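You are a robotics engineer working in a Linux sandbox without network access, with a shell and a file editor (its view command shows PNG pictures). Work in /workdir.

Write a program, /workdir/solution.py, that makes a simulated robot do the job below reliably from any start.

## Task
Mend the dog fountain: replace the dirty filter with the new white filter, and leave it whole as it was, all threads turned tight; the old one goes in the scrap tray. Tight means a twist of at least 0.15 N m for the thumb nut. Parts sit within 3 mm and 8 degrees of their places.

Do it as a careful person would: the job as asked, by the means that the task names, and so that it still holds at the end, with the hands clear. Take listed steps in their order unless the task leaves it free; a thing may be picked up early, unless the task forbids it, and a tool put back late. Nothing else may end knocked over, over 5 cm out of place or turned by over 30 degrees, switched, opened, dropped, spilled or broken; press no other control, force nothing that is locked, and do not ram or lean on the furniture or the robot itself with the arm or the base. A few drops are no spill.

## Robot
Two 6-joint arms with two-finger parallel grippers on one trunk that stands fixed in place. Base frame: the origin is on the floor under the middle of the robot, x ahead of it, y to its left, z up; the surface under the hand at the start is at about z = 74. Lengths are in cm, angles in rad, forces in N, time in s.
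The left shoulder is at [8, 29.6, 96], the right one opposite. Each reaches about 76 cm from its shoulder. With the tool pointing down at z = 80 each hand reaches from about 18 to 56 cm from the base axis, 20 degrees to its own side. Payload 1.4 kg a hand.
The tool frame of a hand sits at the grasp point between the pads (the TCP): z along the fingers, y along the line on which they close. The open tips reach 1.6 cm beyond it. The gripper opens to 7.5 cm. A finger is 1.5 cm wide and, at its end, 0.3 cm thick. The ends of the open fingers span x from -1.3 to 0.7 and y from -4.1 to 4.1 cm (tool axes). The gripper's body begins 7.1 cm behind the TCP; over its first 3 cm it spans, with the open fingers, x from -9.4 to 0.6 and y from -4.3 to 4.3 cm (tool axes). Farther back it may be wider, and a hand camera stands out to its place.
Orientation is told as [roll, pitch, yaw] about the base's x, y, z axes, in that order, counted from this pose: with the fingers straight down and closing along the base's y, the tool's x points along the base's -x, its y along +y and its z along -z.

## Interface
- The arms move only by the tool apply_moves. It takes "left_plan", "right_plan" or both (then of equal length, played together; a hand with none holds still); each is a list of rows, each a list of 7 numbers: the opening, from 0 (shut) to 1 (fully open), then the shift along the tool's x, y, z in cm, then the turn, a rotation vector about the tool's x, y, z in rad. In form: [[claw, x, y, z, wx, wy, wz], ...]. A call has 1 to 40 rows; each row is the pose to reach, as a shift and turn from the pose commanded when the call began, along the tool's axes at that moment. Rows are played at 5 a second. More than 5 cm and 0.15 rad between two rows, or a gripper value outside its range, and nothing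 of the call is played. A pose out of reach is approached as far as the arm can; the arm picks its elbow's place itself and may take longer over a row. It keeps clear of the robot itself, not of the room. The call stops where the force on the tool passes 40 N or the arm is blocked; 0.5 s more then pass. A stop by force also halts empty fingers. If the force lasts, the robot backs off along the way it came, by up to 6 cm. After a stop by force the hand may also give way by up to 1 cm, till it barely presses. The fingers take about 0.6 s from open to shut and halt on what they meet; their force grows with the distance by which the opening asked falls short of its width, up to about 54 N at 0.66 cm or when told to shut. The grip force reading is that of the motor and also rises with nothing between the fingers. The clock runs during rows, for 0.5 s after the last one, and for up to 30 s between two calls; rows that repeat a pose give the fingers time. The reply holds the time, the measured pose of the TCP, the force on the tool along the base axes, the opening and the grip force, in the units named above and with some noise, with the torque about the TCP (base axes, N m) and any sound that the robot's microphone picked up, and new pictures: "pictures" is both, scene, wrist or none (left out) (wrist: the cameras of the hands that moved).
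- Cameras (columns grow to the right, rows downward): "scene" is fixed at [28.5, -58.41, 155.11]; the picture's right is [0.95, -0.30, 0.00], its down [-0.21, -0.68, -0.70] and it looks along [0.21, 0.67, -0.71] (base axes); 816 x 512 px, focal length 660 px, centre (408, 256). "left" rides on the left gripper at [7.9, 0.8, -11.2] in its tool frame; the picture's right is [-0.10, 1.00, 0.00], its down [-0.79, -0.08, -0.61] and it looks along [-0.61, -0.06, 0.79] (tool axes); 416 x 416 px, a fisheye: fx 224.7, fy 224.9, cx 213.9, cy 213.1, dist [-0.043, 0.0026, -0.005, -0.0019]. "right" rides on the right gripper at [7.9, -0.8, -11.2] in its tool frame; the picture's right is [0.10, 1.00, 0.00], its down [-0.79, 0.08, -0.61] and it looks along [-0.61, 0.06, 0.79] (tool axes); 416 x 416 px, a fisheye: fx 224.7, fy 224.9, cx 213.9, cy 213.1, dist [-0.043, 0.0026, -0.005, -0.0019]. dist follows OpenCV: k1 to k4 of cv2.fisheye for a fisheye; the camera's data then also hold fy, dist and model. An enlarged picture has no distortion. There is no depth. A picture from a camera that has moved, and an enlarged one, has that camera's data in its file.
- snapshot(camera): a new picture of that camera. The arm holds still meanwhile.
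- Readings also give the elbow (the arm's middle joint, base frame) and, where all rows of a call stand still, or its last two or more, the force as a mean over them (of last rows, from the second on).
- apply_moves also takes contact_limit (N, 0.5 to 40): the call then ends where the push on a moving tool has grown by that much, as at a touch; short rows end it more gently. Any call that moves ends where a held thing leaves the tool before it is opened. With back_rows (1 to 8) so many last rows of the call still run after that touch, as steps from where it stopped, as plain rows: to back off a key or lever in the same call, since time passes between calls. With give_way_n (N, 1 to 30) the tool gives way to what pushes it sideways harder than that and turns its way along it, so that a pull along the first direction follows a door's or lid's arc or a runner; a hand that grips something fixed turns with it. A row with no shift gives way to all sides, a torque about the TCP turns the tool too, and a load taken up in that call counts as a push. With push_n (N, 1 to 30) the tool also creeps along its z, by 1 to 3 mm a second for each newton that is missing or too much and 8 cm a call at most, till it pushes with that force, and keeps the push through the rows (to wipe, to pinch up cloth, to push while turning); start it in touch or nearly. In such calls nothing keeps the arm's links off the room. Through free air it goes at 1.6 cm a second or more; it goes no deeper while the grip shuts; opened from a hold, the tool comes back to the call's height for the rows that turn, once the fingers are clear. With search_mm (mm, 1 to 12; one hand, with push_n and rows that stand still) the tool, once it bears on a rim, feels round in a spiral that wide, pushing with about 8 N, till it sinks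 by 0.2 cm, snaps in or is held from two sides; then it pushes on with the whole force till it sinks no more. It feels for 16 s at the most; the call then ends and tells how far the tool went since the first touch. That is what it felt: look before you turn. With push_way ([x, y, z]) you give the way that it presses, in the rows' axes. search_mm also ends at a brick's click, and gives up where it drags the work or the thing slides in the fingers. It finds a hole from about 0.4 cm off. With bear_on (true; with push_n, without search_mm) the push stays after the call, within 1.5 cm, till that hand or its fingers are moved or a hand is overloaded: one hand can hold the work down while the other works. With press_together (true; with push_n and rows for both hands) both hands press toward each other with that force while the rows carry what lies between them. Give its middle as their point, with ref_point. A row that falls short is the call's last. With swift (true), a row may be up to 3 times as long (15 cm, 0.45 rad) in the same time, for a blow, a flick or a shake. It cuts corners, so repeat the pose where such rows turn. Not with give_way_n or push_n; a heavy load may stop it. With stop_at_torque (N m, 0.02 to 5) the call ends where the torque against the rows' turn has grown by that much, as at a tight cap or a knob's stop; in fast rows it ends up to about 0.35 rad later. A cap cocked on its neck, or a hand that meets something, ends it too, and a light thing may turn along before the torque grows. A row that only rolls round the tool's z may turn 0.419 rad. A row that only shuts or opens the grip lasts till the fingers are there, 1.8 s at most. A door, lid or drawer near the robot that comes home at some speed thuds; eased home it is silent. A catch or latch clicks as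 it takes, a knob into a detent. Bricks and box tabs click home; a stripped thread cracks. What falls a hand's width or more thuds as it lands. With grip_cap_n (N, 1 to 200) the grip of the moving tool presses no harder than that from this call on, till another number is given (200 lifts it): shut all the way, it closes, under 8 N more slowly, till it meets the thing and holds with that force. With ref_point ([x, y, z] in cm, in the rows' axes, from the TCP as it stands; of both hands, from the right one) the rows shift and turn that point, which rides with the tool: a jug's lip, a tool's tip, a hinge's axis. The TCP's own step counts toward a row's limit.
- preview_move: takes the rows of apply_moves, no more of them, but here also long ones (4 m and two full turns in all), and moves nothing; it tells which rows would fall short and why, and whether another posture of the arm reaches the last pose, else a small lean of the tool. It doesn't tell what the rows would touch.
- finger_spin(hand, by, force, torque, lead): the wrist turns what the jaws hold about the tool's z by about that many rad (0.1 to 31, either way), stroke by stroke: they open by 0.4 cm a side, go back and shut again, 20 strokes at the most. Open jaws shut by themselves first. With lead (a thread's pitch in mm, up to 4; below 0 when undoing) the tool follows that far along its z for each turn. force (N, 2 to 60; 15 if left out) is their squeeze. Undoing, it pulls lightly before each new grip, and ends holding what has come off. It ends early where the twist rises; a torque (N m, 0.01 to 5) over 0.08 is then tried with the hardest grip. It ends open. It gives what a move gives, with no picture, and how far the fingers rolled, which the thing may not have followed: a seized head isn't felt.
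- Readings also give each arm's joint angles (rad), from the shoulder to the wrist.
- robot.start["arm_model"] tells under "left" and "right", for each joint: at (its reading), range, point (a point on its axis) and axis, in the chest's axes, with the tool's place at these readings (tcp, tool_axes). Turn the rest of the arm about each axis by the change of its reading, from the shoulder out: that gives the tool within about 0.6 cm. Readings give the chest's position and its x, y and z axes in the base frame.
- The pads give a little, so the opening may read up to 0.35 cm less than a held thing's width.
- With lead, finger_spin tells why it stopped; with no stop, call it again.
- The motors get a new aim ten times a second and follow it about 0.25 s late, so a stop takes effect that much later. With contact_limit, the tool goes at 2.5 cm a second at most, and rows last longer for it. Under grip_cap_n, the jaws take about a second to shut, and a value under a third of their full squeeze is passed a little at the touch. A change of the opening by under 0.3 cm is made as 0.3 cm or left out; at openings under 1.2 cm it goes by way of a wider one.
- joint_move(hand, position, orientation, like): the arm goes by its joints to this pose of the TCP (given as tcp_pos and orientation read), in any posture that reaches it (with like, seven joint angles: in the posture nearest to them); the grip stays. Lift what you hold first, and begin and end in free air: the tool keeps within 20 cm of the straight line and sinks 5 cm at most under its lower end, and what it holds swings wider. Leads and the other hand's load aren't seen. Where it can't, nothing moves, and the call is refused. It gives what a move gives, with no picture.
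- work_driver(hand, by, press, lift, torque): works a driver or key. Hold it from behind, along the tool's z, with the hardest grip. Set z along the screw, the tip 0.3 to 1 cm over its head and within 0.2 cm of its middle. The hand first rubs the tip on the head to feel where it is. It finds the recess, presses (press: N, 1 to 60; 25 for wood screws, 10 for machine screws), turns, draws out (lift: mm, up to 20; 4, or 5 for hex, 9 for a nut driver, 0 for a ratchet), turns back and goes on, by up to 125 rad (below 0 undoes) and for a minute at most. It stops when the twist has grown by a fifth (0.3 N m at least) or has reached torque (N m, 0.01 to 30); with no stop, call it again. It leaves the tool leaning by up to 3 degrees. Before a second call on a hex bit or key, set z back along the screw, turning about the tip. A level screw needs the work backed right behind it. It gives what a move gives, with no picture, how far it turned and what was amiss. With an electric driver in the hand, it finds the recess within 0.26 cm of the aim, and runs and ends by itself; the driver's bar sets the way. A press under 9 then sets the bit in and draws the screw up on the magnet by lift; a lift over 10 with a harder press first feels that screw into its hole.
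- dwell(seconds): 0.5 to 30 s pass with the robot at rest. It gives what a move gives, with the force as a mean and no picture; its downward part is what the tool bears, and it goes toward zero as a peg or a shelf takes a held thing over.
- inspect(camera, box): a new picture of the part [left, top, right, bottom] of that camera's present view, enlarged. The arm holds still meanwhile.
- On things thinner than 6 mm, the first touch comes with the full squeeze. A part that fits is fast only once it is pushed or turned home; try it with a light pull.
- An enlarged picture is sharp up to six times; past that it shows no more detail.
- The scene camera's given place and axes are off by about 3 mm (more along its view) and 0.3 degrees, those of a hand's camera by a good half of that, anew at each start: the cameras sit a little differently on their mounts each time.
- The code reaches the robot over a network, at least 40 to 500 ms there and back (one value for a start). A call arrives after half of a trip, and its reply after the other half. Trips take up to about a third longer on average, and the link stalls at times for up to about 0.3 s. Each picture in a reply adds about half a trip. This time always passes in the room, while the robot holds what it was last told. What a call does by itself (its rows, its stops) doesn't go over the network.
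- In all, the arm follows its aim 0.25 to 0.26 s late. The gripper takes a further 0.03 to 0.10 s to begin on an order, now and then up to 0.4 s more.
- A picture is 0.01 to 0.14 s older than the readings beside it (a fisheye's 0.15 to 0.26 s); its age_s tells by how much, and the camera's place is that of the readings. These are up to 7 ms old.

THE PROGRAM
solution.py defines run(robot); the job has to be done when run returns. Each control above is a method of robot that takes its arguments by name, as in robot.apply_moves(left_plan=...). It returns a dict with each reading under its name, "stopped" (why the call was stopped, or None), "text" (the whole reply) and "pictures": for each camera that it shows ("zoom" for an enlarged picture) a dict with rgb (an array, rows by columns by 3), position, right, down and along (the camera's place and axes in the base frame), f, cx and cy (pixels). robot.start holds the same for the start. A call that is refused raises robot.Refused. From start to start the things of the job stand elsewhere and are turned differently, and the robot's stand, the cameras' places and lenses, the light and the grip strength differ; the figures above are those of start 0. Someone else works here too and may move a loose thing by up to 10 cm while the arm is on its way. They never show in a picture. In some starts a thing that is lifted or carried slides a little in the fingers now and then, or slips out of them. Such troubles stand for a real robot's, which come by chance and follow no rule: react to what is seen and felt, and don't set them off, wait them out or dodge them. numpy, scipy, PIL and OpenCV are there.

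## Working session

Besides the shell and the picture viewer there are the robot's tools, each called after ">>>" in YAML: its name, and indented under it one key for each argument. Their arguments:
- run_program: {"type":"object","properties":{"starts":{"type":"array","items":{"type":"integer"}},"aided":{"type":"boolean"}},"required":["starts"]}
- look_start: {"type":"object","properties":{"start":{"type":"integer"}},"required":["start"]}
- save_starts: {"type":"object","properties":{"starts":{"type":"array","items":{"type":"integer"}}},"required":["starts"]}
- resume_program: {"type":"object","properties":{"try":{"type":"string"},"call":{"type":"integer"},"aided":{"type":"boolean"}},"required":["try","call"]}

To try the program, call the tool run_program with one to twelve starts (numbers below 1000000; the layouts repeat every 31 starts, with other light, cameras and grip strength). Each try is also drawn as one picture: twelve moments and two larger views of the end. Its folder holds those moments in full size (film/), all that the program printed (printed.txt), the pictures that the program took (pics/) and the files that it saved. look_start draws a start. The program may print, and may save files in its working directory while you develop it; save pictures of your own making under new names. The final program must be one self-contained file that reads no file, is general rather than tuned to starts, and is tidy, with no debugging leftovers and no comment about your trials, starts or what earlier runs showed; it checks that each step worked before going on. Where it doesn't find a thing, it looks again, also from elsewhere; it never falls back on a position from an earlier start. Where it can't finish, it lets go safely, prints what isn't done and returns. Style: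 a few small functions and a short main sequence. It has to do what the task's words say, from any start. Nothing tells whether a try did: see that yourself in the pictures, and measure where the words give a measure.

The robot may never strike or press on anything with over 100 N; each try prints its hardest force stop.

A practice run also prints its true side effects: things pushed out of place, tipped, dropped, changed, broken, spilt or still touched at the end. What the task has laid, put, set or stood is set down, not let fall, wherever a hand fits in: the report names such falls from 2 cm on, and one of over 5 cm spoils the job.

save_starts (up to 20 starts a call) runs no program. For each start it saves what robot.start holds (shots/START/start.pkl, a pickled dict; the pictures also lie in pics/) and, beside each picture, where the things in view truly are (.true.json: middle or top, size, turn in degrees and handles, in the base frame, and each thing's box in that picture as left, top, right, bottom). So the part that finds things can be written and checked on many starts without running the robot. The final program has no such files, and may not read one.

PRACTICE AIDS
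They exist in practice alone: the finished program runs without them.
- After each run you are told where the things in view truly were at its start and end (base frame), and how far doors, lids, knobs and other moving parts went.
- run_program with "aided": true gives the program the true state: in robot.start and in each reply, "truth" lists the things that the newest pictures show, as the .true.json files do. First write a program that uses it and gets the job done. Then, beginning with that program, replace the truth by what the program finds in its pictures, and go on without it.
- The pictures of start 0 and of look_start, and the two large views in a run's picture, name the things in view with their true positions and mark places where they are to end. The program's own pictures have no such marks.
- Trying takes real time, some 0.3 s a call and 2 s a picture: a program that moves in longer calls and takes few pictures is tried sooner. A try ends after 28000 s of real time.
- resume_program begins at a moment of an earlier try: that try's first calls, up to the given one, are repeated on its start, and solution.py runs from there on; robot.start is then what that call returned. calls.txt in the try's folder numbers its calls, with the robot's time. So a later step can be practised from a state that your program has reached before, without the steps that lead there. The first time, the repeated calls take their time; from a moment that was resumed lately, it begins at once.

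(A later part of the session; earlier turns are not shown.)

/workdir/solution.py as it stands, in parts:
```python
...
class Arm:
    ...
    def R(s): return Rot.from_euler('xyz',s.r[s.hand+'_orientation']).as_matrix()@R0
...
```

```bash
cd /workdir; mkdir -p src; cat > src/a_vision.py <<'EOF'
"""Changes the filter of the dog fountain.

Every part of the fountain is round, so a part is modelled as a few rings about one axis and
is found by fitting those rings to the edges in a picture. The left hand does the work, leaning
outward for reach; the right hand holds the fountain down and serves the scrap tray.
Lengths are in cm, angles in rad, forces in N.
"""
from collections import namedtuple

import cv2
import numpy as np
from scipy.ndimage import map_coordinates
from scipy.optimize import least_squares
from scipy.spatial.transform import Rotation

UP = np.array([0.0, 0.0, 1.0])
TABLE = 74.0

# A ring's height counts from the part's foot; sign is +1 where the inside is the brighter side,
# -1 where it is the darker one, 0 where it may be either; arc is the half that the camera sees.
Ring = namedtuple('Ring', 'radius height sign arc')
Part = namedtuple('Part', 'name radius height width grip_height seat shade rings')
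Pose = namedtuple('Pose', 'foot axis')

SPOUT = Part('spout', 2.3, 3.05, 4.6, 3.0, 10.55, 'white',
             [Ring(2.3, 3.05, 0, 'far'), Ring(2.3, 2.85, 0, 'near'), Ring(0.19, 3.05, -1, 'all')])
TRAY = Part('drinking tray', 10.4, 3.5, 3.2, 2.7, 7.0, 'white', [Ring(10.4, 1.15, 1, 'all')])
NUT = Part('thumb nut', 1.75, 1.35, 3.5, 1.2, 6.6, 'red',
           [Ring(1.68, 1.3, -1, 'far'), Ring(1.68, 0.0, -1, 'near')])
OLD_FILTER = Part('dirty filter', 2.4, 3.0, 4.8, 1.9, 3.6, 'red',
                  [Ring(2.4, 2.85, 1, 'near'), Ring(0.9, 3.0, -1, 'all')])
NEW_FILTER = Part('white filter', 2.4, 3.0, 4.8, 1.9, 3.6, 'white',
                  [Ring(2.4, 3.0, 1, 'far'), Ring(2.4, 2.85, 1, 'near'), Ring(0.9, 3.0, -1, 'all')])
TUB = Part('tub', 10.0, 12.6, 20.0, 0.0, 0.0, 'blue', [Ring(10.0, 8.0, 1, 'far'), Ring(9.72, 8.0, -1, 'all')])
HOLE_RADIUS, HOLE_HEIGHT, HOLE_COUNT = 8.18, 0.2, 36


class Trouble(Exception):
    """A step did not work."""


def unit(v):
    return v / np.linalg.norm(v, axis=-1, keepdims=True)


def turn(rotvec):
    return Rotation.from_rotvec(rotvec).as_matrix()


def circle(axis, angles):
    """Unit vectors round an axis."""
    first = unit(np.cross([0.0, 1.0, 0.0], axis))
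    return np.cos(angles)[:, None] * first + np.sin(angles)[:, None] * np.cross(axis, first)


def leaning(slope):
    return unit(np.array([slope[0], slope[1], 1.0]))


class View:
    """A picture with the place and the axes of its camera."""

    def __init__(self, picture, position=None, axes=None):
        self.rgb = picture['rgb'].astype(np.float32)
        self.position = np.array(picture['position'] if position is None else position, float)
        self.axes = np.array([picture[k] for k in ('right', 'down', 'along')] if axes is None else axes, float)
        self.focal = np.array([picture['f'], picture.get('fy', picture['f'])])
        self.centre = np.array([picture['cx'], picture['cy']]) - 0.5
        self.dist = picture.get('dist')

    def bend(self, angle):
        return 1 + sum(k * angle ** (2 * i + 2) for i, k in enumerate(self.dist))

    def project(self, points):
        c = (points - self.position) @ self.axes.T
        if self.dist is None:
            scale = 1 / np.maximum(c[..., 2], 1e-3)
        else:
            off = np.hypot(c[..., 0], c[..., 1]) + 1e-9
            angle = np.minimum(np.arctan2(off, c[..., 2]), 1.4)
            scale = angle * self.bend(angle) / off
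        return c[..., :2] * scale[..., None] * self.focal + self.centre

    def rays(self, pixels):
        xy = (pixels - self.centre) / self.focal
        off = np.linalg.norm(xy, axis=-1, keepdims=True) + 1e-9
        angle = np.arctan(off)
        for _ in range(0 if self.dist is None else 8):
            angle = off / self.bend(angle)
        return np.concatenate([xy / off * np.sin(angle), np.cos(angle)], -1) @ self.axes

    def on_plane(self, pixels, point, normal=UP):
        rays = self.rays(pixels)
        return self.position + rays * ((point - self.position) @ normal / np.minimum(rays @ normal, -1e-3))[..., None]

    def shade(self, kind):
        """The logarithm of the brightness that sets a kind of part off best."""
        value = {'white': self.rgb.min(2), 'red': self.rgb[..., 0], 'blue': self.rgb[..., 2]}[kind]
        return np.log(cv2.GaussianBlur(np.ascontiguousarray(value), (0, 0), 0.7) + 25)

    def ring_points(self, ring, pose, count):
        """Points of the visible arc of a ring, as their outward directions."""
        outward = circle(pose.axis, np.linspace(0, 2 * np.pi, count, endpoint=False))
        sight = self.position - pose.foot
        facing = outward @ unit(sight - pose.axis * (sight @ pose.axis))
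        return outward[{'all': facing > -2, 'near': facing > 0.3, 'far': facing < 0.1}[ring.arc]]


def sample(image, pixels):
    return map_coordinates(image, [pixels[..., 1], pixels[..., 0]], order=1, cval=np.nan)


def search(view, part, foot, span, step):
    """The foot, within span of a guess and at its height, whose rings show the best contrast."""
    offsets = np.arange(-span, span + 1e-6, step)
    feet = foot + np.stack(np.meshgrid(offsets, offsets, [0.0]), -1).reshape(-1, 3)
    image, scores = view.shade(part.shade), []
    for ring in part.rings:
        outward = view.ring_points(ring, Pose(foot, UP), 24)
        gap = min(max(step, 0.2), 0.7 * ring.radius)
        inner, outer = (sample(image, view.project(feet[:, None] + ring.height * UP + r * outward))
                        for r in (ring.radius - gap, ring.radius + gap))
        contrast = np.nan_to_num(inner - outer)
        scores.append(np.clip(contrast * ring.sign if ring.sign else abs(contrast), -0.4, 0.4) / 0.4)
    score = np.hstack(scores).mean(1)
    return feet[score.argmax()], score.max()


def ring_edges(view, image, part, pose, reach):
    """For points of the part's rings: the point, and the nearest strong edge across the ring."""
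    found, total = [], 0
    for ring in part.rings:
        outward = view.ring_points(ring, pose, 120 if ring.radius > 0.5 else 24)
        points = pose.foot + ring.height * pose.axis + ring.radius * outward
        pixels = view.project(points)
        across = unit(view.project(points + 0.01 * np.cross(pose.axis, outward)) - pixels)[:, ::-1] * [1, -1]
        across *= np.sign(((view.project(points + 0.01 * outward) - pixels) * across).sum(1))[:, None]
        scale = view.focal[0] / np.linalg.norm(pose.foot - view.position)
        length = max(2.0, min(reach, ring.radius) * scale)
        steps = np.arange(-length, length + 0.5, 0.5)
        line = pixels[:, None] + steps[:, None] * across[:, None]
        fall = np.nan_to_num(sample(image, line - across[:, None]) - sample(image, line + across[:, None]))
        fall = fall * ring.sign if ring.sign else abs(fall)
        best = (fall * np.exp(-(steps / length) ** 2)).argmax(1).clip(1, len(steps) - 2)
        low, mid, high = (fall[np.arange(len(best)), best + k] for k in (-1, 0, 1))
        shift = steps[best] + 0.25 * np.clip((high - low) / np.maximum(2 * mid - low - high, 1e-6), -1, 1)
        keep = mid > 0.04
        total += np.isfinite(sample(image, pixels)).sum()
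        rows = np.column_stack([outward * ring.radius, np.full(len(best), ring.height), across,
                                pixels + shift[:, None] * across])
        found.append(rows[keep])
    return np.vstack(found), max(total, 1)


def fit_rings(view, part, guess, reach=0.5, tilt=1e-3):
    """Refines a pose by the edges of its rings; gives it with the share of the rings that fit."""
    image, pose = view.shade(part.shade), guess
    start = np.r_[guess.foot, guess.axis[:2] / guess.axis[2]]
    x, scale = start, view.focal[0] / np.linalg.norm(guess.foot - view.position)
    for length in (reach, 0.6 * reach, 0.2, 0.12, 0.08):
        edges, total = ring_edges(view, image, part, pose, length)
        if len(edges) < 12:
            return guess, 0.0
        former, soft = pose.axis, max(0.6, 0.25 * length * scale)

        def misfit(x):
            axis = leaning(x[3:])
            points = x[:3] + edges[:, :3] @ turn(np.cross(former, axis)).T + edges[:, 3:4] * axis
            error = ((view.project(points) - edges[:, 6:8]) * edges[:, 4:6]).sum(1) / soft
            error = np.sign(error) * np.sqrt(np.log1p(error ** 2))
            return np.r_[error, (x - start) / [0.5, 0.5, 0.3, tilt, tilt]]

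        result = least_squares(misfit, x, x_scale=[1, 1, 1, 0.1, 0.1], max_nfev=25)
        x = result.x
        pose = Pose(x[:3], leaning(x[3:]))
    return pose, (abs(result.fun[:-5]) < 1.1).sum() / total


def dark_dots(view, size):
    """The middles of the small dark spots on a bright ground."""
    grey = view.rgb.mean(2)
    kernel = cv2.getStructuringElement(cv2.MORPH_ELLIPSE, (size, size))
    ground = cv2.morphologyEx(grey, cv2.MORPH_CLOSE, kernel)
    depth = (ground - grey) / (ground + 20)
    _, labels, stats, _ = cv2.connectedComponentsWithStats((depth > 0.22).astype(np.uint8))
    dots = []
    for label, (x, y, w, h, area) in enumerate(stats[1:], 1):
        if area >= max(2, 0.5 * w * h) and max(w, h) < min(size, 3 * min(w, h) + 2):
            rows, cols = np.nonzero(labels[y:y + h, x:x + w] == label)
            weight = depth[rows + y, cols + x] - 0.2
            dots.append([x + cols @ weight / weight.sum(), y + rows @ weight / weight.sum()])
    return np.array(dots).reshape(-1, 2)


def fit_holes(view, guess, span=2.0):
    """The pose of the drinking tray from its ring of holes, or None."""
    scale = view.focal[0] / np.linalg.norm(guess.foot - view.position)
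    dots = dark_dots(view, 2 * int(0.5 * scale + 2) + 1)
    offsets = np.arange(-span, span + 1e-6, 0.25)
    grid = np.stack(np.meshgrid(offsets, offsets, [0.0]), -1).reshape(-1, 3)
    trials = []
    for rise in np.arange(-1.5, 1.6, 0.5):
        middle = guess.foot + (HOLE_HEIGHT + rise) * guess.axis
        gap = np.linalg.norm(view.on_plane(dots, middle, guess.axis) - (middle + grid)[:, None], axis=2) - HOLE_RADIUS
        votes = np.exp(-(gap / 0.3) ** 2).sum(1)
        trials.append((votes.max(), middle + grid[votes.argmax()], abs(gap[votes.argmax()]) < 0.9))
    _, middle, near = max(trials, key=lambda trial: trial[0])
    if near.sum() < 10:
        return None
    dots = dots[near]

    def spokes(x):
        return view.on_plane(dots, x[:3], leaning(x[3:5])) - x[:3]

    def holes(x):
        angles = x[5] + np.arange(HOLE_COUNT) * 2 * np.pi / HOLE_COUNT
        return view.project(x[:3] + HOLE_RADIUS * circle(leaning(x[3:5]), angles))

    start = np.r_[middle, guess.axis[:2] / guess.axis[2]]
    x = least_squares(lambda x: np.r_[np.linalg.norm(spokes(x), axis=1) - HOLE_RADIUS, 0.3 * (x - start)[3:]],
                      start, loss='cauchy', f_scale=0.1).x
    east, north = circle(leaning(x[3:]), np.array([0, np.pi / 2])) @ spokes(x).T
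    x = np.r_[x, np.angle(np.exp(1j * HOLE_COUNT * np.arctan2(north, east)).sum()) / HOLE_COUNT]
    for soft in (2.0, 1.0, 0.4):
        match = np.linalg.norm(dots[:, None] - holes(x), axis=2).argmin(1)
        x = least_squares(lambda x: (holes(x)[match] - dots).ravel(), x, loss='cauchy', f_scale=soft).x
    good = (np.linalg.norm(holes(x)[match] - dots, axis=1) < 0.8).sum()
    if good < max(10, 0.6 * len(dots)):
        return None
    axis = leaning(x[3:5])
    return Pose(x[:3] - HOLE_HEIGHT * axis, axis)


def fingertip(red, pixel, zoom=6, half=16):
    """The pixel of a dark fingertip that points up in the picture, near a guess, or None."""
    warp = np.array([[zoom, 0, zoom * (half - pixel[0])], [0, zoom, zoom * (half - pixel[1])]])
    patch = cv2.warpAffine(red, warp, (2 * half * zoom, 2 * half * zoom), flags=cv2.INTER_CUBIC)
    dark, light = np.percentile(patch[-4 * zoom:], 10), np.median(patch[:8 * zoom])
    _, labels, stats, _ = cv2.connectedComponentsWithStats((patch < (dark + light) / 2).astype(np.uint8))
    if light < 1.6 * dark + 10 or len(stats) < 2:
        return None
    finger = 1 + stats[1:, cv2.CC_STAT_AREA].argmax()
    top = stats[finger, cv2.CC_STAT_TOP]
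    cols = np.nonzero(labels[top:top + 3 * zoom] == finger)[1]
    if top < 4 * zoom or np.ptp(cols) > 7 * zoom:
        return None
    return pixel + np.array([cols.mean(), top]) / zoom - half

EOF
cat > src/b_arm.py <<'EOF'

FINGERS_DOWN = np.diag([-1.0, 1.0, -1.0])
PINCH = np.array([-0.1, 0.0, 0.9])
TIP_MARKS = np.array([[0.55, -3.85, 1.55], [0.55, 3.85, 1.55]])
FULL_OPENING = 7.5
LEAN = np.radians(25)


class Arm:
    """One arm, whose readings are corrected by what its camera has seen.

    Its place is the point between the fingertips where a part is pinched.
    """

    def __init__(self, robot, hand, readings):
        self.robot, self.hand, self.readings = robot, hand, readings
        self.base = np.array(robot.start['arm_model'][hand]['point'][0][:2])
        self.claw = 1.0
        self.skew = np.zeros(3)
        self.rise = 0.0
        picture = robot.start['pictures'][hand]
        self.mount = (np.array(picture['position']) - self.read('tcp_pos')) @ self.read_axes

    def read(self, name):
        return np.array(self.readings[f'{self.hand}_{name}'])

    def call(self, control, **arguments):
        reply = getattr(self.robot, control)(**arguments)
        self.readings.update(reply)
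        return reply

    def bearing(self, point):
        return np.arctan2(point[1] - self.base[1], point[0] - self.base[0])

    def distance(self, point):
        return np.linalg.norm(point[..., :2] - self.base, axis=-1)

    def correction(self, point):
        """The turn from the hand's read axes to its true ones; it is fixed in the arm's plane."""
        return turn(turn(self.bearing(point) * UP) @ self.skew)

    def facing(self, point, lean=LEAN, swing=0.0):
        """Tool axes that lean outward, from the arm's base toward a point."""
        return Rotation.from_euler('xyz', [0, -lean, self.bearing(point) + swing]).as_matrix() @ FINGERS_DOWN

    @property
    def read_axes(self):
        return Rotation.from_euler('xyz', self.read('orientation')).as_matrix() @ FINGERS_DOWN

    @property
    def axes(self):
        return self.correction(self.read('tcp_pos')) @ self.read_axes

    @property
    def place(self):
        return self.read('tcp_pos') + self.rise * UP + self.axes @ PINCH

    def view_of(self, picture):
        axes = np.array([picture[k] for k in ('right', 'down', 'along')]) @ self.correction(self.read('tcp_pos')).T
        return View(picture, self.place + self.axes @ (self.mount - PINCH), axes)

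    def look(self, point=None, radius=None):
        """The hand camera's whole view, or the part of it about a point, enlarged."""
        if point is not None:
            whole = self.view_of(self.robot.start['pictures'][self.hand])
            whole.axes = self.camera_axes @ self.axes.T
            half = np.clip(radius * whole.focal[0] / np.linalg.norm(point - whole.position), 35, 130)
            middle = np.clip(whole.project(point), half, whole.rgb.shape[0] - half)
            box = [int(v) for v in np.r_[middle - half, middle + half]]
            return self.view_of(self.call('inspect', camera=self.hand, box=box)['pictures']['zoom'])
        return self.view_of(self.call('snapshot', camera=self.hand)['pictures'][self.hand])

    @property
    def camera_axes(self):
        start = self.robot.start
        axes = Rotation.from_euler('xyz', start[f'{self.hand}_orientation']).as_matrix() @ FINGERS_DOWN
        return np.array([start['pictures'][self.hand][k] for k in ('right', 'down', 'along')]) @ axes

    def calibrate_mount(self, views):
        """Places the camera on the hand by where it sees the open fingertips."""
        view = View(self.robot.start['pictures'][self.hand], self.mount, self.camera_axes)
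        reds = [np.ascontiguousarray(v.rgb[..., 0]) for v in views]
        tips = []
        for guess in view.project(TIP_MARKS):
            seen = [tip for tip in (fingertip(red, guess) for red in reds) if tip is not None]
            if not seen:
                return False
            tips.append(np.median(seen, axis=0))
        across = [np.eye(3) - np.outer(ray, ray) for ray in view.rays(np.array(tips))]
        self.mount = np.linalg.solve(sum(across), sum(a @ mark for a, mark in zip(across, TIP_MARKS)))
        return True

    def calibrate_lean(self, tray):
        """Takes up the errors of the readings, given the pose that was seen of the seated tray."""
        fix = np.cross(tray.axis, UP)
        foot = self.place + turn(fix) @ (tray.foot - self.place)
        self.skew = self.skew + turn(-self.bearing(self.place) * UP) @ fix
        self.rise += TABLE + TRAY.seat - foot[2]
        return np.array([foot[0], foot[1], TABLE])

    def play(self, steps, **options):
        """Plays (claw, place, axes) steps, counted from where the hand is read to be."""
        tcp, axes = self.read('tcp_pos'), self.read_axes
        rows = []
        for claw, place, aim in steps:
            target = place - aim @ PINCH - self.rise * UP
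            rotation = Rotation.from_matrix(axes.T @ self.correction(target).T @ aim)
            rows.append([float(v) for v in (claw, *(target - tcp) @ axes, *rotation.as_rotvec())])
        self.claw = steps[-1][0]
        return self.call('apply_moves', **{f'{self.hand}_plan': rows}, **options)

    def glide(self, place, axes=None, pace=2.5, **options):
        """One straight move that starts and ends gently."""
        start, first = self.place, self.axes
        rotvec = Rotation.from_matrix((first if axes is None else axes) @ first.T).as_rotvec()
        count = int(np.clip(np.ceil(1.5 * max(np.linalg.norm(place - start) / pace, np.linalg.norm(rotvec) / 0.13)), 1, 39))
        shares = [s * s * (3 - 2 * s) for s in np.arange(1, count + 1) / count] + [1.0]
        return self.play([(self.claw, start + s * (place - start), turn(s * rotvec) @ first) for s in shares], **options)

    def move(self, place, axes=None, within=0.5, **options):
        """Moves, and corrects for the joints' friction until the hand is near enough."""
        axes = self.axes if axes is None else axes
        for _ in range(5):
            reply = self.glide(place, axes, **options)
            turned = Rotation.from_matrix(axes @ self.axes.T).magnitude()
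            if reply['stopped'] or np.linalg.norm(place - self.place) < within and turned < 0.015 + 0.05 * within:
                break
        return reply

    def set_claw(self, opening):
        return self.play([(min(1.0, opening / FULL_OPENING), self.place, self.axes)] * 2)

EOF
cat > src/dev.py <<'EOF'

# ---------------- development harness ----------------
import builtins, pickle
np.set_printoptions(precision=2,suppress=True,linewidth=220)
_log=open('log.txt','w')
def log(*a): builtins.print(*a,file=_log,flush=True)
def print(*a): builtins.print(*a); log('PRINT',*a)
TRUTH={}
_n=[0]
_SHORT={'fountain tub':'tub','white filter':'new','dirty filter':'old','thumb nut':'nut','steel drinking tray':'tray','fountain spout':'spout'}
def tr(*names):
    return ' | '.join('%s %s z%.1f y%d t%d'%(n,TRUTH[n]['centre'][:2],TRUTH[n]['foot_top_z'][0],TRUTH[n]['yaw'],TRUTH[n]['tilt']) for n in names if n in TRUTH)
def note_truth(r):
    for t in r.get('truth') or []: TRUTH[_SHORT.get(t['name'],t['name'])]=t
_call=Arm.call
def _logged(self,control,**k):
    r=_call(self,control,**k); _n[0]+=1; note_truth(r)
    import sys
    f=sys._getframe(1); st=[]
    while f and f.f_code.co_name!='run' and len(st)<7: st.append(f.f_code.co_name); f=f.f_back
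    st=[s for s in st[::-1] if s not in ('play','glide','<listcomp>','<lambda>')]
    if control=='apply_moves':
        extra=[l for l in r['text'].split('\n') if not l.startswith(('time','left_','right_','chest','stops so far','stopped in','left joints allow','right joints allow'))]
        e=np.degrees(Rotation.from_matrix(self.axes@FINGERS_DOWN).as_euler('xyz')).round(1)
        log('  #%d t%.0f'%(_n[0],r['time']),self.hand[0],'/'.join(st[-3:]),self.place,e,'F',self.read('ft_force'),'Tz',self.read('torque')[2],'w',self.read('grip_width'),(r['stopped'] or '')[:150],extra or '')
    return r
Arm.call=_logged
VIEWS=[]
_look=Arm.look
def _look2(self,*a,**k):
    v=_look(self,*a,**k); v.n=_n[0]; v.hand=(self.hand,self.place,self.axes); v.truth=dict(TRUTH); VIEWS.append(v); return v
Arm.look=_look2
def dump():
    pickle.dump([dict(v.__dict__,rgb=v.rgb.astype(np.uint8)) for v in VIEWS],open('views.pkl','wb'))
def overlay(view,part,pose,tag):
    im=cv2.resize(view.rgb.astype(np.uint8)[:,:,::-1],None,fx=2,fy=2,interpolation=cv2.INTER_CUBIC)
    for ring in part.rings:
        o=view.ring_points(ring,pose,60 if ring.radius>0.5 else 8)
        for u in view.project(pose.foot+ring.height*pose.axis+ring.radius*o): cv2.circle(im,(int((2*u[0]+0.5)*16),int((2*u[1]+0.5)*16)),16,(0,0,255),-1,cv2.LINE_AA,4)
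    cv2.imwrite('o%03d_%s.jpg'%(getattr(view,'n',0),tag),im)
EOF
cat > src/t1.py <<'EOF'
def tz(n): t=TRUTH[n]; return np.array([*t['centre'][:2],t['foot_top_z'][0]])
def run(robot):
    try: go(robot)
    finally: dump()
def go(robot):
    note_truth(robot.start)
    rd=dict(robot.start); L=Arm(robot,'left',rd); R=Arm(robot,'right',rd)
    c=tz('tub'); views=[View(robot.start['pictures']['left'])]
    ax=L.facing(c); u=unit(np.r_[c[:2]-L.base,0])
    L.move(c-8*u+23*UP,ax,1); views.append(L.look())
    L.move(c+18.5*UP,ax,1); views.append(L.look()); m=L.mount
    log('mount',L.calibrate_mount(views),L.mount-m)
    for i in range(2):
        t=fit_holes(L.look(),Pose(c+7*UP,UP)); c=L.calibrate_lean(t); log('tray',t,c,np.degrees(L.skew),L.rise,tr('tub'))
        L.move(c+16.5*UP,ax,0.3)
    L.look(c+10*UP,4.5)
    L.set_claw(6.2)
    L.move(c+(SPOUT.seat+SPOUT.grip_height)*UP,ax,0.12); L.look(c+12*UP,4.5)
    L.set_claw(0); L.look(c+12*UP,4.5); log(tr('tub','spout'))
    # right hand
    views=[View(robot.start['pictures']['right'])]
    if R.place[2]<95: R.move(np.r_[R.place[:2],98],within=2)
    w=unit(np.r_[c[:2]-R.base,0]); rax=R.facing(c,np.radians(55))
    R.move(c-17*w+18*UP,rax,1); views.append(R.look()); R.move(c-11*w+15*UP,rax,1); views.append(R.look()); m=R.mount
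    log('mount',R.calibrate_mount(views),R.mount-m)
    t=fit_holes(R.look(),Pose(c+7*UP,UP)); log(t)
    cr=R.calibrate_lean(t); log('tray',t,cr,np.degrees(R.skew),R.rise)
    R.set_claw(0); R.move(cr-6*w+10.5*UP,rax,0.3); R.look(); robot.snapshot(camera='scene')
    R.glide(cr-6*w+7*UP,rax,contact_limit=5); R.glide(R.place-0.4*UP)
    p=L.place
    for i in range(1,6): L.glide(p+0.4*i*UP,ax)
    L.look(L.place-1.5*UP,4.5); log(tr('tub','tray','spout'))
    R.glide(R.place+5*UP-3*w); R.move(np.array([30,-15,98.]),R.facing(np.array([30,-15])),2)
    L.move(c+17.5*UP,ax); L.look(); L.look(L.place-3*UP,4.5); log(tr('tub','tray','spout'))
    v=np.array([-u[1],u[0],0]); park={'spout':c-13*u+13*v,'tray':c+24*v-2*u,'nut':c-15*u-10*v}
    def put(part,foot,z):
        a=L.facing(foot); L.move(foot+z*UP,a); L.move(foot+(part.grip_height+1)*UP,a,0.3)
        L.glide(foot+(part.grip_height-0.8)*UP,a,contact_limit=5); L.set_claw(part.width+1.4); L.glide(L.place+4*UP); L.look(); L.look(foot+1.5*UP,4); L.move(foot+z*UP,a,1)
    put(SPOUT,park['spout'],17.5); log(tr('spout'),park['spout'])
    L.move(c+16*UP,ax); t=fit_holes(L.look(),Pose(c+7*UP,UP)); log(t,tr('tray')); L.look(c+11*UP,3.5)
    L.set_claw(4.6); L.move(t.foot+TRAY.grip_height*UP,ax,0.12); L.look(c+10*UP,4); L.set_claw(0); log(fit_holes(L.look(),t),tr('tray','tub'))
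    for i in range(3): L.glide(np.r_[t.foot[:2],L.place[2]+1.5],ax)
    L.move(c+16.8*UP,ax); log(fit_holes(L.look(),Pose(L.place-2.7*UP,UP)),tr('tray','tub'))
    put(TRAY,park['tray'],16.8); log(tr('tray'),park['tray'])
    L.move(c+17*UP,ax); v1=L.look(); p,q=fit_rings(v1,TUB,Pose(c,UP),tilt=0.05); log('tub',p,q,tr('tub')); overlay(v1,TUB,p,'tub'); L.look(c+8*UP,5.5)
    L.set_claw(4.6); L.move(p.foot+11*UP,ax,0.2); L.move(p.foot+(NUT.seat+NUT.grip_height)*UP,ax,0.1)
    v1=L.look(); p,q=fit_rings(v1,TUB,p,tilt=0.05); log('tub',p,q,tr('tub','nut')); L.look(c+8*UP,5.5)
    def arc(claw,a0,a1,z):
        n=int(np.ceil(abs(a1-a0)/0.14)); g=np.r_[p.foot[:2],z]
        return L.play([(claw,g,turn(a*UP)@ax) for a in list(np.linspace(a0,a1,n+1)[1:])+[a1]])
    z=TABLE+NUT.seat+NUT.grip_height
    for k in range(14):
        arc(L.claw,0 if k==0 else 0.7,-0.7,z); L.move(np.r_[p.foot[:2],z],turn(-0.7*UP)@ax,0.12); L.set_claw(0)
        if k==0:
            for a in np.arange(-0.7,0.6,0.2): arc(0,a,a+0.2,z); L.look(); log(tr('tub','nut'))
        else: arc(0,-0.7,0.7,z)
        L.set_claw(4.6)
        v1=L.look(); p,q=fit_rings(v1,TUB,p,tilt=0.05); log('tub',p,round(q,2),tr('tub','nut'))
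        z=L.place[2]*0+TRUTH['nut']['foot_top_z'][0]+NUT.grip_height
    L.look(c+8*UP,5.5)
EOF
cat src/a_vision.py src/b_arm.py src/dev.py src/t1.py > solution.py
```

```text
(no output)
```

>>> run_program:
  starts: [0]
  aided: true

```text
start 0: the program crashed; ended at 118 s after 106 calls; force stops 0; side effects: pf filter old is still touched; pf nut is still touched; picture: runs/012_start0/film.png
truly, at the start (base frame, cm): fountain tub middle [56.4, 17.9, 80.3], turned -123.0 degrees; white filter middle [33.4, -6.8, 75.5], turned 62.0 degrees; steel drinking tray middle [56.4, 17.9, 82.7], turned -123.0 degrees; fountain spout middle [56.4, 17.9, 86.1], turned -123.0 degrees; scrap top [48.8, -15.4, 74.4], turned -51.0 degrees; china owl middle [48.5, -1.0, 78.6], turned -79.0 degrees; scrap tray middle [48.8, -15.4, 75.5], turned -51.0 degrees; china duck middle [36.5, 56.9, 77.6], turned -86.0 degrees
truly, at the end (base frame, cm): fountain tub middle [59.8, 17.3, 80.3], turned -118.0 degrees; white filter middle [33.4, -6.8, 75.5], turned 62.0 degrees; steel drinking tray middle [59.5, 41.6, 75.7], turned -103.0 degrees; thumb nut middle [59.8, 17.3, 81.3], turned -118.0 degrees; fountain spout middle [43.8, 30.5, 75.5], turned -114.0 degrees; dirty filter middle [59.8, 17.3, 79.1], turned -118.0 degrees; scrap top [48.8, -15.4, 74.4], turned -51.0 degrees; china owl middle [48.5, -1.0, 78.6], turned -79.0 degrees; fountain leaflet middle [83.5, 22.3, 87.3], turned -86.0 degrees; scrap tray middle [48.8, -15.4, 75.5], turned -51.0 degrees
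Traceback (most recent call last):
  File "solution.py", line 423, in run
    try: go(robot)
         ~~^^^^^^^
  File "solution.py", line 475, in go
    for a in np.arange(-0.7,0.6,0.2): arc(0,a,a+0.2,z); L.look(); log(tr('tub','nut'))
                                      ~~~^^^^^^^^^^^^^
  File "solution.py", line 470, in arc
    return L.play([(claw,g,turn(a*UP)@ax) for a in list(np.linspace(a0,a1,n+1)[1:])+[a1]])
           ~~~~~~^^^^^^^^^^^^^^^^^^^^^^^^^^^^^^^^^^^^^^^^^^^^^^^^^^^^^^^^^^^^^^^^^^^^^^^^^
  File "solution.py", line 358, in play
    return self.call('apply_moves', **{f'{self.hand}_plan': rows}, **options)
           ~~~~~~~~~^^^^^^^^^^^^^^^^^^^^^^^^^^^^^^^^^^^^^^^^^^^^^^^^^^^^^^^^^
  File "solution.py", line 397, in _logged
    r=_call(self,control,**k); _n[0]+=1; note_truth(r)
  File "solution.py", line 276, in call
    reply = getattr(self.robot, control)(**arguments)
Refused: row 1 steps farther than a row can; nothing moved
```

```bash
cd /workdir; d=$(ls -dt runs/* | head -1); echo $d; wc -l $d/log.txt; sed 's/array//g; s/stopped in row/ST/; s/the force on the tool changed by as much.*got/contact/' $d/log.txt | cut -c1-200 | head -112
```

```text
runs/012_start0
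93 runs/012_start0/log.txt
  #1 t3 l go/move [48.26 19.82 97.02] [ -0.2 -24.3 -12.8] F [-6.4  1.  -1.5] Tz 0.04 w 7.5  
  #3 t5 l go/move [56.84 17.87 92.76] [ -0.  -25.8 -13.4] F [-8.5  2.4 -2.6] Tz 0.02 w 7.5  
mount True [0.08 0.06 0.23]
tray Pose(foot=([56.1 , 18.02, 79.97]), axis=([ 0.07, -0.  ,  1.  ])) [56.98 17.99 74.  ] [ 0.78 -3.83  0.  ] 1.047392807310061 tub [56.4, 17.9] z74.0 y-123 t0
  #6 t7 l go/move [57.17 17.99 90.54] [  0.5 -25.5 -13.9] F [-9.5  0.9 -1.5] Tz 0.03 w 7.5  
tray Pose(foot=([56.98, 18.05, 81.12]), axis=([-0., -0.,  1.])) [56.98 18.03 74.  ] [ 0.66 -3.86  0.  ] 0.931375588685043 tub [56.4, 17.9] z74.0 y-123 t0
  #8 t8 l go/move [57.05 18.03 90.55] [  0.2 -25.2 -13.8] F [-4.8  1.2 -0.6] Tz 0.03 w 7.5  
  #10 t10 l go/set_claw [57.   18.05 90.48] [  0.3 -24.8 -13.8] F [-5.5  1.4 -1.8] Tz 0.03 w 6.19  
  #11 t11 l go/move [56.6  18.14 87.46] [  0.  -24.4 -13.7] F [ 1.5 -0.2  0.5] Tz -0.03 w 6.19  
  #12 t12 l go/move [56.9  18.01 87.53] [ -0.1 -24.9 -13.7] F [-7.9  1.5 -0.5] Tz -0.02 w 6.19  
  #14 t14 l go/set_claw [56.92 18.06 87.53] [ -0.1 -24.9 -13.7] F [-5.3  1.6 -0.5] Tz 0.06 w 4.38  
tub [56.4, 17.9] z74.0 y-123 t0 | spout [56.4, 17.9] z84.5 y-123 t0
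  #16 t18 r go/move [44.43  6.15 91.92] [  0.5 -54.3  42.2] F [-2.2 -2.5  1. ] Tz -0.07 w 7.5  
  #18 t20 r go/move [49.   10.58 89.16] [ -0.2 -55.4  43.7] F [-4.2 -4.3  0.5] Tz -0.06 w 7.5  
mount True [-0.25  0.03  0.12]
Pose(foot=([57.04, 18.14, 80.66]), axis=([ 0.01, -0.  ,  1.  ]))
tray Pose(foot=([57.04, 18.14, 80.66]), axis=([ 0.01, -0.  ,  1.  ])) [57.16 18.11 74.  ] [-0.73 -0.43  0.  ] 0.25635634787713
  #21 t22 r go/set_claw [49.13 10.67 89.52] [ -1.5 -56.1  44.7] F [0.4 1.2 1.5] Tz -0.07 w 0.0  
  #22 t24 r go/move [52.83 14.2  84.74] [ -0.6 -55.6  44.3] F [-5.9 -5.2  1.2] Tz 0.0 w 0.0  
  #23 t25 r go/move [52.77 14.15 84.61] [ -0.3 -55.6  43.9] F [-0.4  0.4  1.5] Tz 0.01 w 0.0  
  #25 t26 r go [52.6  14.   83.39] [ -0.2 -54.5  43.7] F [ 4.4  3.7 -2.6] Tz 0.02 w 0.0 ST 2 (right hand): the force on the tool changed by as much as was asked; the commanded pose now lies on the row
  #26 t27 r go [52.6  13.95 83.32] [ -0.  -54.1  43.5] F [-3.4 -2.4  0. ] Tz 0.02 w 0.0  
  #27 t28 l go [56.93 18.03 87.6 ] [  0.1 -24.9 -13.8] F [-8.5  2.3 -7. ] Tz -0.03 w 4.38  
  #28 t29 l go [56.75 18.24 87.9 ] [  0.3 -24.2 -13.5] F [ -6.6   1.7 -12.1] Tz 0.03 w 4.38  
  #29 t30 l go [56.8  18.26 88.36] [  0.6 -24.3 -13.5] F [ -1.    1.1 -12.2] Tz 0.05 w 4.38  
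  #30 t32 l go [56.99 18.49 89.33] [  0.9 -25.3 -13.3] F [ 4.   1.2 -9.2] Tz 0.05 w 4.38  ['heard: pop']
  #31 t33 l go [57.3  17.37 90.4 ] [ -1.3 -26.4 -13.7] F [-2.8  0.5 -2.9] Tz -0.03 w 4.38  
tub [56.3, 18.7] z74.0 y-122 t0 | tray [56.3, 18.7] z81.0 y-122 t0 | spout [56.8, 17.4] z87.2 y-123 t1
  #33 t34 r go [50.65 12.16 88.3 ] [  0.5 -54.8  43.3] F [ 5.1  5.  -0.4] Tz 0.03 w 0.0  
  #34 t40 r go/move [ 29.99 -14.91  98.37] [ -0.2 -24.8  31.2] F [1.7 1.7 1.2] Tz -0.05 w 0.0  
  #35 t41 l go/move [56.97 17.77 91.63] [ -0.9 -25.5 -13.5] F [-0.6 -0.2 -0.9] Tz -0.05 w 4.38  
tub [56.3, 18.7] z74.0 y-122 t0 | tray [56.3, 18.7] z81.0 y-122 t0 | spout [56.4, 17.6] z88.5 y-123 t1
  #38 t44 l go/put/move [46.91 33.73 91.47] [  0.3 -23.9   5.7] F [ 0.3 -0.6 -1.2] Tz 0.04 w 4.38  
  #39 t47 l go/put/move [47.61 33.87 78.36] [  0.3 -25.6   5.5] F [-0.6  0.4  1.7] Tz 0.02 w 4.38  
  #40 t48 l go/put/move [47.33 33.78 77.98] [  0.1 -25.2   5. ] F [0.  0.1 1.9] Tz 0.02 w 4.38  
  #41 t49 l go/put [47.34 33.72 76.93] [  0.1 -24.9   4.9] F [-1.2 -0.9  2.4] Tz 0.01 w 4.38 ST 3 (left hand): the force on the tool changed by as much as was asked; the commanded pose now lies on the
  #42 t51 l go/put/set_claw [47.35 33.73 76.94] [  0.2 -24.9   4.9] F [ 0.2  0.7 -0.2] Tz -0.02 w 5.98  
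  #43 t52 l go/put [47.37 33.73 80.75] [  0.2 -25.2   4.9] F [ 1.1  0.2 -2.1] Tz 0.0 w 5.98  
  #46 t54 l go/put/move [47.5  33.76 91.48] [  0.1 -24.8   5. ] F [-0.6  0.9 -1.8] Tz 0.02 w 5.98  
spout [46.9, 33.8] z74.0 y-104 t0 [47.37 33.71 74.  ]
  #47 t58 l go/move [56.93 17.9  90.43] [ -0.5 -25.6 -13. ] F [-7.8  2.3 -2.1] Tz 0.05 w 5.98  
Pose(foot=([56.9 , 18.6 , 81.03]), axis=([ 0., -0.,  1.])) tray [56.3, 18.7] z81.0 y-122 t0
  #50 t59 l go/set_claw [56.92 17.93 90.42] [ -0.5 -25.6 -13.1] F [-0.7  0.3  0.3] Tz 0.05 w 4.58  
  #51 t61 l go/move [56.35 18.62 83.78] [ -0.1 -23.7 -13.4] F [-1.6  0.1  4.3] Tz 0.06 w 4.58  
  #52 t62 l go/move [56.7  18.63 83.77] [  0.1 -24.1 -13.5] F [-8.4  1.3  4.3] Tz 0.06 w 4.58  
  #53 t63 l go/move [56.69 18.67 83.75] [ -0.2 -24.7 -13.4] F [ 1.5 -1.9 10. ] Tz 0.11 w 4.56  
  #54 t64 l go/move [57.14 18.57 83.73] [  0.1 -25.7 -13.5] F [ 0.7 -0.8  8.6] Tz 0.08 w 4.58  
  #55 t65 l go/move [57.25 18.55 83.74] [  0.2 -25.7 -13.7] F [-7.   0.2  3.7] Tz 0.04 w 4.58  
  #57 t67 l go/set_claw [57.38 18.67 83.75] [  0.4 -25.8 -13.7] F [-10.3   1.3   2.2] Tz 0.1 w 3.1  
Pose(foot=([57.03, 18.7 , 80.96]), axis=([ 0., -0.,  1.])) tray [56.5, 18.6] z81.0 y-122 t0 | tub [56.4, 18.7] z74.0 y-122 t0
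  #59 t68 l go [57.22 18.61 84.39] [  0.3 -25.7 -13.8] F [ 2.3  0.3 -5.2] Tz 0.03 w 3.04  
  #60 t69 l go [57.2  18.57 86.06] [  0.2 -25.4 -13.8] F [ 1.5 -0.3 -5.1] Tz 0.0 w 3.04  
  #61 t70 l go [57.18 18.54 87.62] [  0.2 -25.6 -13.7] F [ 1.8  0.7 -4.8] Tz -0.07 w 3.04  
  #62 t71 l go/move [56.33 18.34 90.8 ] [ -0.3 -23.2 -13.3] F [-4.4  0.8 -4.8] Tz -0.02 w 3.04  
  #63 t72 l go/move [56.46 17.97 90.84] [ -0.2 -23.7 -13.6] F [-3.6  1.4 -3.3] Tz -0.05 w 3.04  
  #64 t73 l go/move [57.06 17.97 90.9 ] [ -0.2 -25.1 -13.5] F [ 0.9 -0.4 -1.6] Tz -0.04 w 3.04  
Pose(foot=([56.61, 17.99, 88.12]), axis=([0.01, 0.01, 1.  ])) tray [56.0, 18.0] z87.7 y-125 t1 | tub [56.3, 18.7] z74.0 y-122 t0
  #66 t77 l go/put/move [60.27 40.77 90.01] [ -0.1 -24.8  11.5] F [ 1.9  0.7 -4.6] Tz 0.03 w 3.04  ["left hand out of reach, approached as far as the arm can: row 14 (row 14: the arm can't take that p
  #67 t78 l go/put/move [60.66 40.97 91.34] [ -0.2 -26.7  11.6] F [ 0.2 -0.3 -1.3] Tz 0.0 w 3.04  ["left hand out of reach, approached as far as the arm can: row 1 (row 1: the arm can't take that pose
  #68 t78 l go/put/move [59.97 40.95 90.51] [ -0.4 -24.6  11.8] F [ 5.1  0.9 -2.7] Tz 0.0 w 3.04  ["left hand out of reach, approached as far as the arm can: row 1 (row 1: the arm can't take that pose
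  #69 t79 l go/put/move [60.6  41.16 91.03] [ -0.3 -26.4  11.9] F [-4.7  0.3 -1.2] Tz 0.03 w 3.04  ["left hand out of reach, approached as far as the arm can: row 1 (row 1: the arm can't take that pos
  #70 t80 l go/put/move [60.15 41.14 90.32] [ -0.3 -24.9  11.9] F [ 4.9  0.5 -3.3] Tz 0.03 w 3.04  ["left hand out of reach, approached as far as the arm can: row 1 (row 1: the arm can't take that pos
  #71 t83 l go/put/move [61.13 41.91 80.26] [  0.2 -26.4  11.7] F [-10.2  -2.3  27.5] Tz -0.05 w 3.04  
  #72 t84 l go/put/move [58.99 41.66 76.91] [  0.5 -20.9  12.4] F [-7.8 -2.4 20.6] Tz 0.06 w 3.04  
  #73 t85 l go/put/move [61.31 42.16 76.77] [  0.4 -26.8  12.4] F [-2.1  0.   2.8] Tz 0.05 w 3.04  
  #74 t86 l go/put/move [61.47 41.78 77.16] [ -1.  -26.7  12.6] F [ 2.  -0.1 -2.4] Tz -0.01 w 3.04  
  #75 t87 l go/put/move [60.66 41.59 77.49] [ -0.6 -24.9  12.3] F [ 6.4  0.6 -4.4] Tz 0.0 w 3.04  
  #76 t88 l go/put [60.68 41.69 77.25] [ -0.6 -25.1  12.5] F [-1.8  0.5 -2.5] Tz 0.01 w 3.04 ST 1 (left hand): the force on the tool changed by as much as was asked; the commanded pose now lies on the
  #77 t90 l go/put/set_claw [60.69 41.58 77.31] [ -0.5 -25.   12.3] F [-4.9 -1.7 -0.3] Tz -0.01 w 4.63  
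  #78 t91 l go/put [60.62 41.67 81.  ] [ -0.6 -24.8  12.5] F [ 3.   0.9 -2.4] Tz -0.01 w 4.63  
  #81 t93 l go/put/move [60.61 41.71 88.94] [ -0.5 -25.1  12.5] F [ 3.9  0.3 -2.4] Tz 0.03 w 4.63  ["left hand out of reach, approached as far as the arm can: row 5 (row 5: the arm can't take that pos
  #82 t94 l go/put/move [60.23 41.69 89.53] [ -0.5 -24.7  12.6] F [ 2.7  0.2 -1.1] Tz 0.05 w 4.63  ["left hand out of reach, approached as far as the arm can: row 1 (row 1: the arm can't take that pos
  #83 t95 l go/put/move [60.54 41.78 90.27] [ -0.5 -26.   12.6] F [-4.3 -0.3  2.3] Tz 0.03 w 4.63  ["left hand out of reach, approached as far as the arm can: row 1 (row 1: the arm can't take that pos
tray [59.5, 41.6] z74.0 y-103 t0 [60.64 41.84 74.  ]
  #84 t98 l go/move [56.7  17.96 90.81] [ -0.1 -24.4 -13.9] F [-6.7  1.  -1.3] Tz -0.02 w 4.63  
tub Pose(foot=([57.05, 18.64, 73.7 ]), axis=([ 0.01, -0.  ,  1.  ])) 0.782608695652174 tub [56.3, 18.7] z74.0 y-122 t0
  #87 t100 l go/set_claw [56.66 17.99 90.77] [ -0.2 -24.4 -13.7] F [3.3 0.1 1.2] Tz -0.02 w 4.63  
  #88 t102 l go/move [56.77 18.62 84.89] [ -0.1 -24.3 -13.3] F [0.3 0.3 2. ] Tz 0.04 w 4.63  
  #89 t103 l go/move [56.95 18.6  84.46] [  0.1 -24.9 -13.5] F [ 3.5 -0.3  2.1] Tz 0.03 w 4.63  
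  #90 t104 l go/move [57.19 18.68 84.65] [  0.2 -25.4 -13.5] F [-5.2  0.5 -0.3] Tz 0.05 w 4.63  
  #91 t105 l go/move [56.7  18.84 81.84] [  0.2 -24.  -13.6] F [-0.1 -0.8  6.8] Tz 0.06 w 4.63  
  #92 t106 l go/move [56.67 18.72 81.71] [  0.1 -24.4 -13.7] F [-0.2 -0.1 13.5] Tz -0.06 w 4.63  
  #93 t107 l go/move [56.7  18.81 81.69] [  0.1 -24.  -13.6] F [-3.6  1.1 16.2] Tz -0.06 w 4.63  
  #94 t108 l go/move [56.72 18.78 81.58] [  0.5 -24.2 -13.6] F [-5.2 -0.4 18.7] Tz 0.11 w 4.67  
  #95 t109 l go/move [56.77 18.79 81.55] [  0.2 -24.3 -13.1] F [-14.7   2.1  21.2] Tz 0.2 w 4.67  
tub Pose(foot=([57.14, 18.75, 73.54]), axis=([-0.,  0.,  1.])) 0.6793478260869565 tub [56.4, 18.7] z74.0 y-122 t0 | nut [56.4, 18.7] z80.6 y-122 t0
  #98 t112 l go/arc [55.81 19.04 81.8 ] [ -2.9 -22.8 -49.2] F [-15.6   4.3  22.2] Tz 0.31 w 4.56  
  #99 t112 l go/move [55.96 19.   81.76] [ -2.4 -23.1 -52.3] F [-18.2   5.2  22.8] Tz 0.31 w 4.54  
  #100 t114 l go/move [56.15 18.91 81.75] [ -2.2 -23.2 -52.5] F [-15.4   5.6  25.3] Tz 0.25 w 4.54  
  #101 t114 l go/move [56.21 18.89 81.72] [ -1.7 -23.7 -52.7] F [-16.2   6.2  26.5] Tz 0.36 w 4.53  
  #102 t116 l go/move [59.2  17.58 81.79] [  3.  -29.9 -57.5] F [-7.2  3.6 14.3] Tz -0.13 w 4.68  
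  #103 t117 l go/move [60.7  17.37 81.97] [  6.7 -32.1 -59.2] F [ 1.4 -0.4  5.6] Tz -0.09 w 4.65  
  #104 t118 l go/set_claw [60.35 17.19 81.9 ] [  5.7 -32.3 -58.4] F [ 6.5 -1.9  5.5] Tz -0.14 w 3.27  
```

```bash
cd /workdir; cat > src/t2.py <<'EOF'
def run(robot):
    rd=dict(robot.start); L=Arm(robot,'left',rd); D=[]
    cmd=[L.read('tcp_pos'),L.read_axes]
    def go(p,R,n=1,hold=1):
        sh=(p-cmd[0])@cmd[1]; w=Rotation.from_matrix(cmd[1].T@R).as_rotvec()
        n=max(n,int(np.ceil(np.linalg.norm(sh)/2)),int(np.ceil(np.linalg.norm(w)/0.1)))
        L.call('apply_moves',left_plan=[[1,*map(float,sh*min(1,i/n)),*map(float,w*min(1,i/n))] for i in range(1,n+1+hold)])
        cmd[:]=[p,R]; D.append((p,R,L.read('tcp_pos'),L.read_axes,L.read('joint angles'),L.read('ft_force'),L.read('torque')))
    rng=np.random.default_rng(0)
    for r in (38,50):
        c=np.array([6+r,30,95.]); R=L.facing(c); go(c,R)
        for i in range(25):
            go(c+rng.uniform(-1.5,1.5,3),turn(rng.uniform(-0.06,0.06,3))@R,2)
        for k in list(range(8))+list(range(8,-8,-1)): go(c+[0.12*k,0,0],R)
    pickle.dump((robot.start['arm_model'],D),open('d.pkl','wb'))
EOF
cat src/a_vision.py src/b_arm.py src/dev.py src/t2.py > solution.py
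```

```text
(no output)
```

>>> run_program:
  starts: [0,7,13]
  aided: true

```text
start 0: the program ran to its end; ended at 115 s after 100 calls; force stops 0; side effects: none; picture: runs/013_start0/film.png
truly, at the start (base frame, cm): fountain tub middle [56.4, 17.9, 80.3], turned -123.0 degrees; white filter middle [33.4, -6.8, 75.5], turned 62.0 degrees; steel drinking tray middle [56.4, 17.9, 82.7], turned -123.0 degrees; fountain spout middle [56.4, 17.9, 86.1], turned -123.0 degrees; scrap top [48.8, -15.4, 74.4], turned -51.0 degrees; china owl middle [48.5, -1.0, 78.6], turned -79.0 degrees; scrap tray middle [48.8, -15.4, 75.5], turned -51.0 degrees; china duck middle [36.5, 56.9, 77.6], turned -86.0 degrees
truly, at the end (base frame, cm): fountain tub middle [56.4, 17.9, 80.3], turned -123.0 degrees; white filter middle [33.4, -6.8, 75.5], turned 62.0 degrees; steel drinking tray middle [56.4, 17.9, 82.7], turned -123.0 degrees; fountain spout middle [56.4, 17.9, 86.1], turned -123.0 degrees; scrap top [48.8, -15.4, 74.4], turned -51.0 degrees; fountain leaflet middle [83.5, 22.3, 87.3], turned -86.0 degrees; china owl middle [48.5, -1.0, 78.6], turned -79.0 degrees; scrap tray middle [48.8, -15.4, 75.5], turned -51.0 degrees; china duck middle [36.5, 56.9, 77.6], turned -86.0 degrees

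start 7: the program ran to its end; ended at 110 s after 100 calls; force stops 0; side effects: none; picture: runs/013_start7/film.png
truly, at the start (base frame, cm): fountain tub middle [56.4, 21.9, 80.3], turned -97.0 degrees; white filter middle [50.7, 5.5, 75.5], turned -140.0 degrees; steel drinking tray middle [56.4, 21.9, 82.7], turned -97.0 degrees; fountain spout middle [56.4, 21.9, 86.1], turned -97.0 degrees; scrap top [53.2, -21.7, 74.4], turned -70.0 degrees; china owl middle [53.5, -6.0, 78.6], turned -79.0 degrees; scrap tray middle [53.2, -21.7, 75.5], turned -70.0 degrees; china duck middle [41.5, 51.9, 77.6], turned -86.0 degrees
truly, at the end (base frame, cm): fountain tub middle [56.4, 21.9, 80.3], turned -97.0 degrees; white filter middle [50.7, 5.5, 75.5], turned -140.0 degrees; steel drinking tray middle [56.4, 21.9, 82.7], turned -97.0 degrees; fountain spout middle [56.4, 21.9, 86.1], turned -97.0 degrees; scrap top [53.2, -21.7, 74.4], turned -70.0 degrees; china duck middle [41.5, 51.9, 77.6], turned -86.0 degrees; fountain leaflet middle [86.2, 26.4, 87.3], turned -103.0 degrees; china owl middle [53.5, -6.0, 78.6], turned -79.0 degrees; scrap tray middle [53.2, -21.7, 75.5], turned -70.0 degrees

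start 13: the program ran to its end; ended at 129 s after 100 calls; force stops 0; side effects: none; picture: runs/013_start13/film.png
truly, at the start (base frame, cm): fountain tub middle [44.9, 20.3, 80.3], turned -109.0 degrees; white filter middle [44.0, -3.6, 75.5], turned -176.0 degrees; steel drinking tray middle [44.9, 20.3, 82.7], turned -109.0 degrees; fountain spout middle [44.9, 20.3, 86.1], turned -109.0 degrees; scrap top [55.8, -27.3, 74.4], turned -116.0 degrees; china duck middle [36.5, 47.0, 77.6], turned -86.0 degrees; china owl middle [48.5, -11.0, 78.6], turned -79.0 degrees
truly, at the end (base frame, cm): fountain tub middle [44.9, 20.3, 80.3], turned -109.0 degrees; white filter middle [44.0, -3.6, 75.5], turned -176.0 degrees; steel drinking tray middle [44.9, 20.3, 82.7], turned -109.0 degrees; fountain spout middle [44.9, 20.3, 86.1], turned -109.0 degrees; scrap top [55.8, -27.3, 74.4], turned -116.0 degrees; china duck middle [36.5, 47.0, 77.6], turned -86.0 degrees; fountain leaflet middle [81.8, 19.8, 87.3], turned -96.0 degrees; china owl middle [48.5, -11.0, 78.6], turned -79.0 degrees
```

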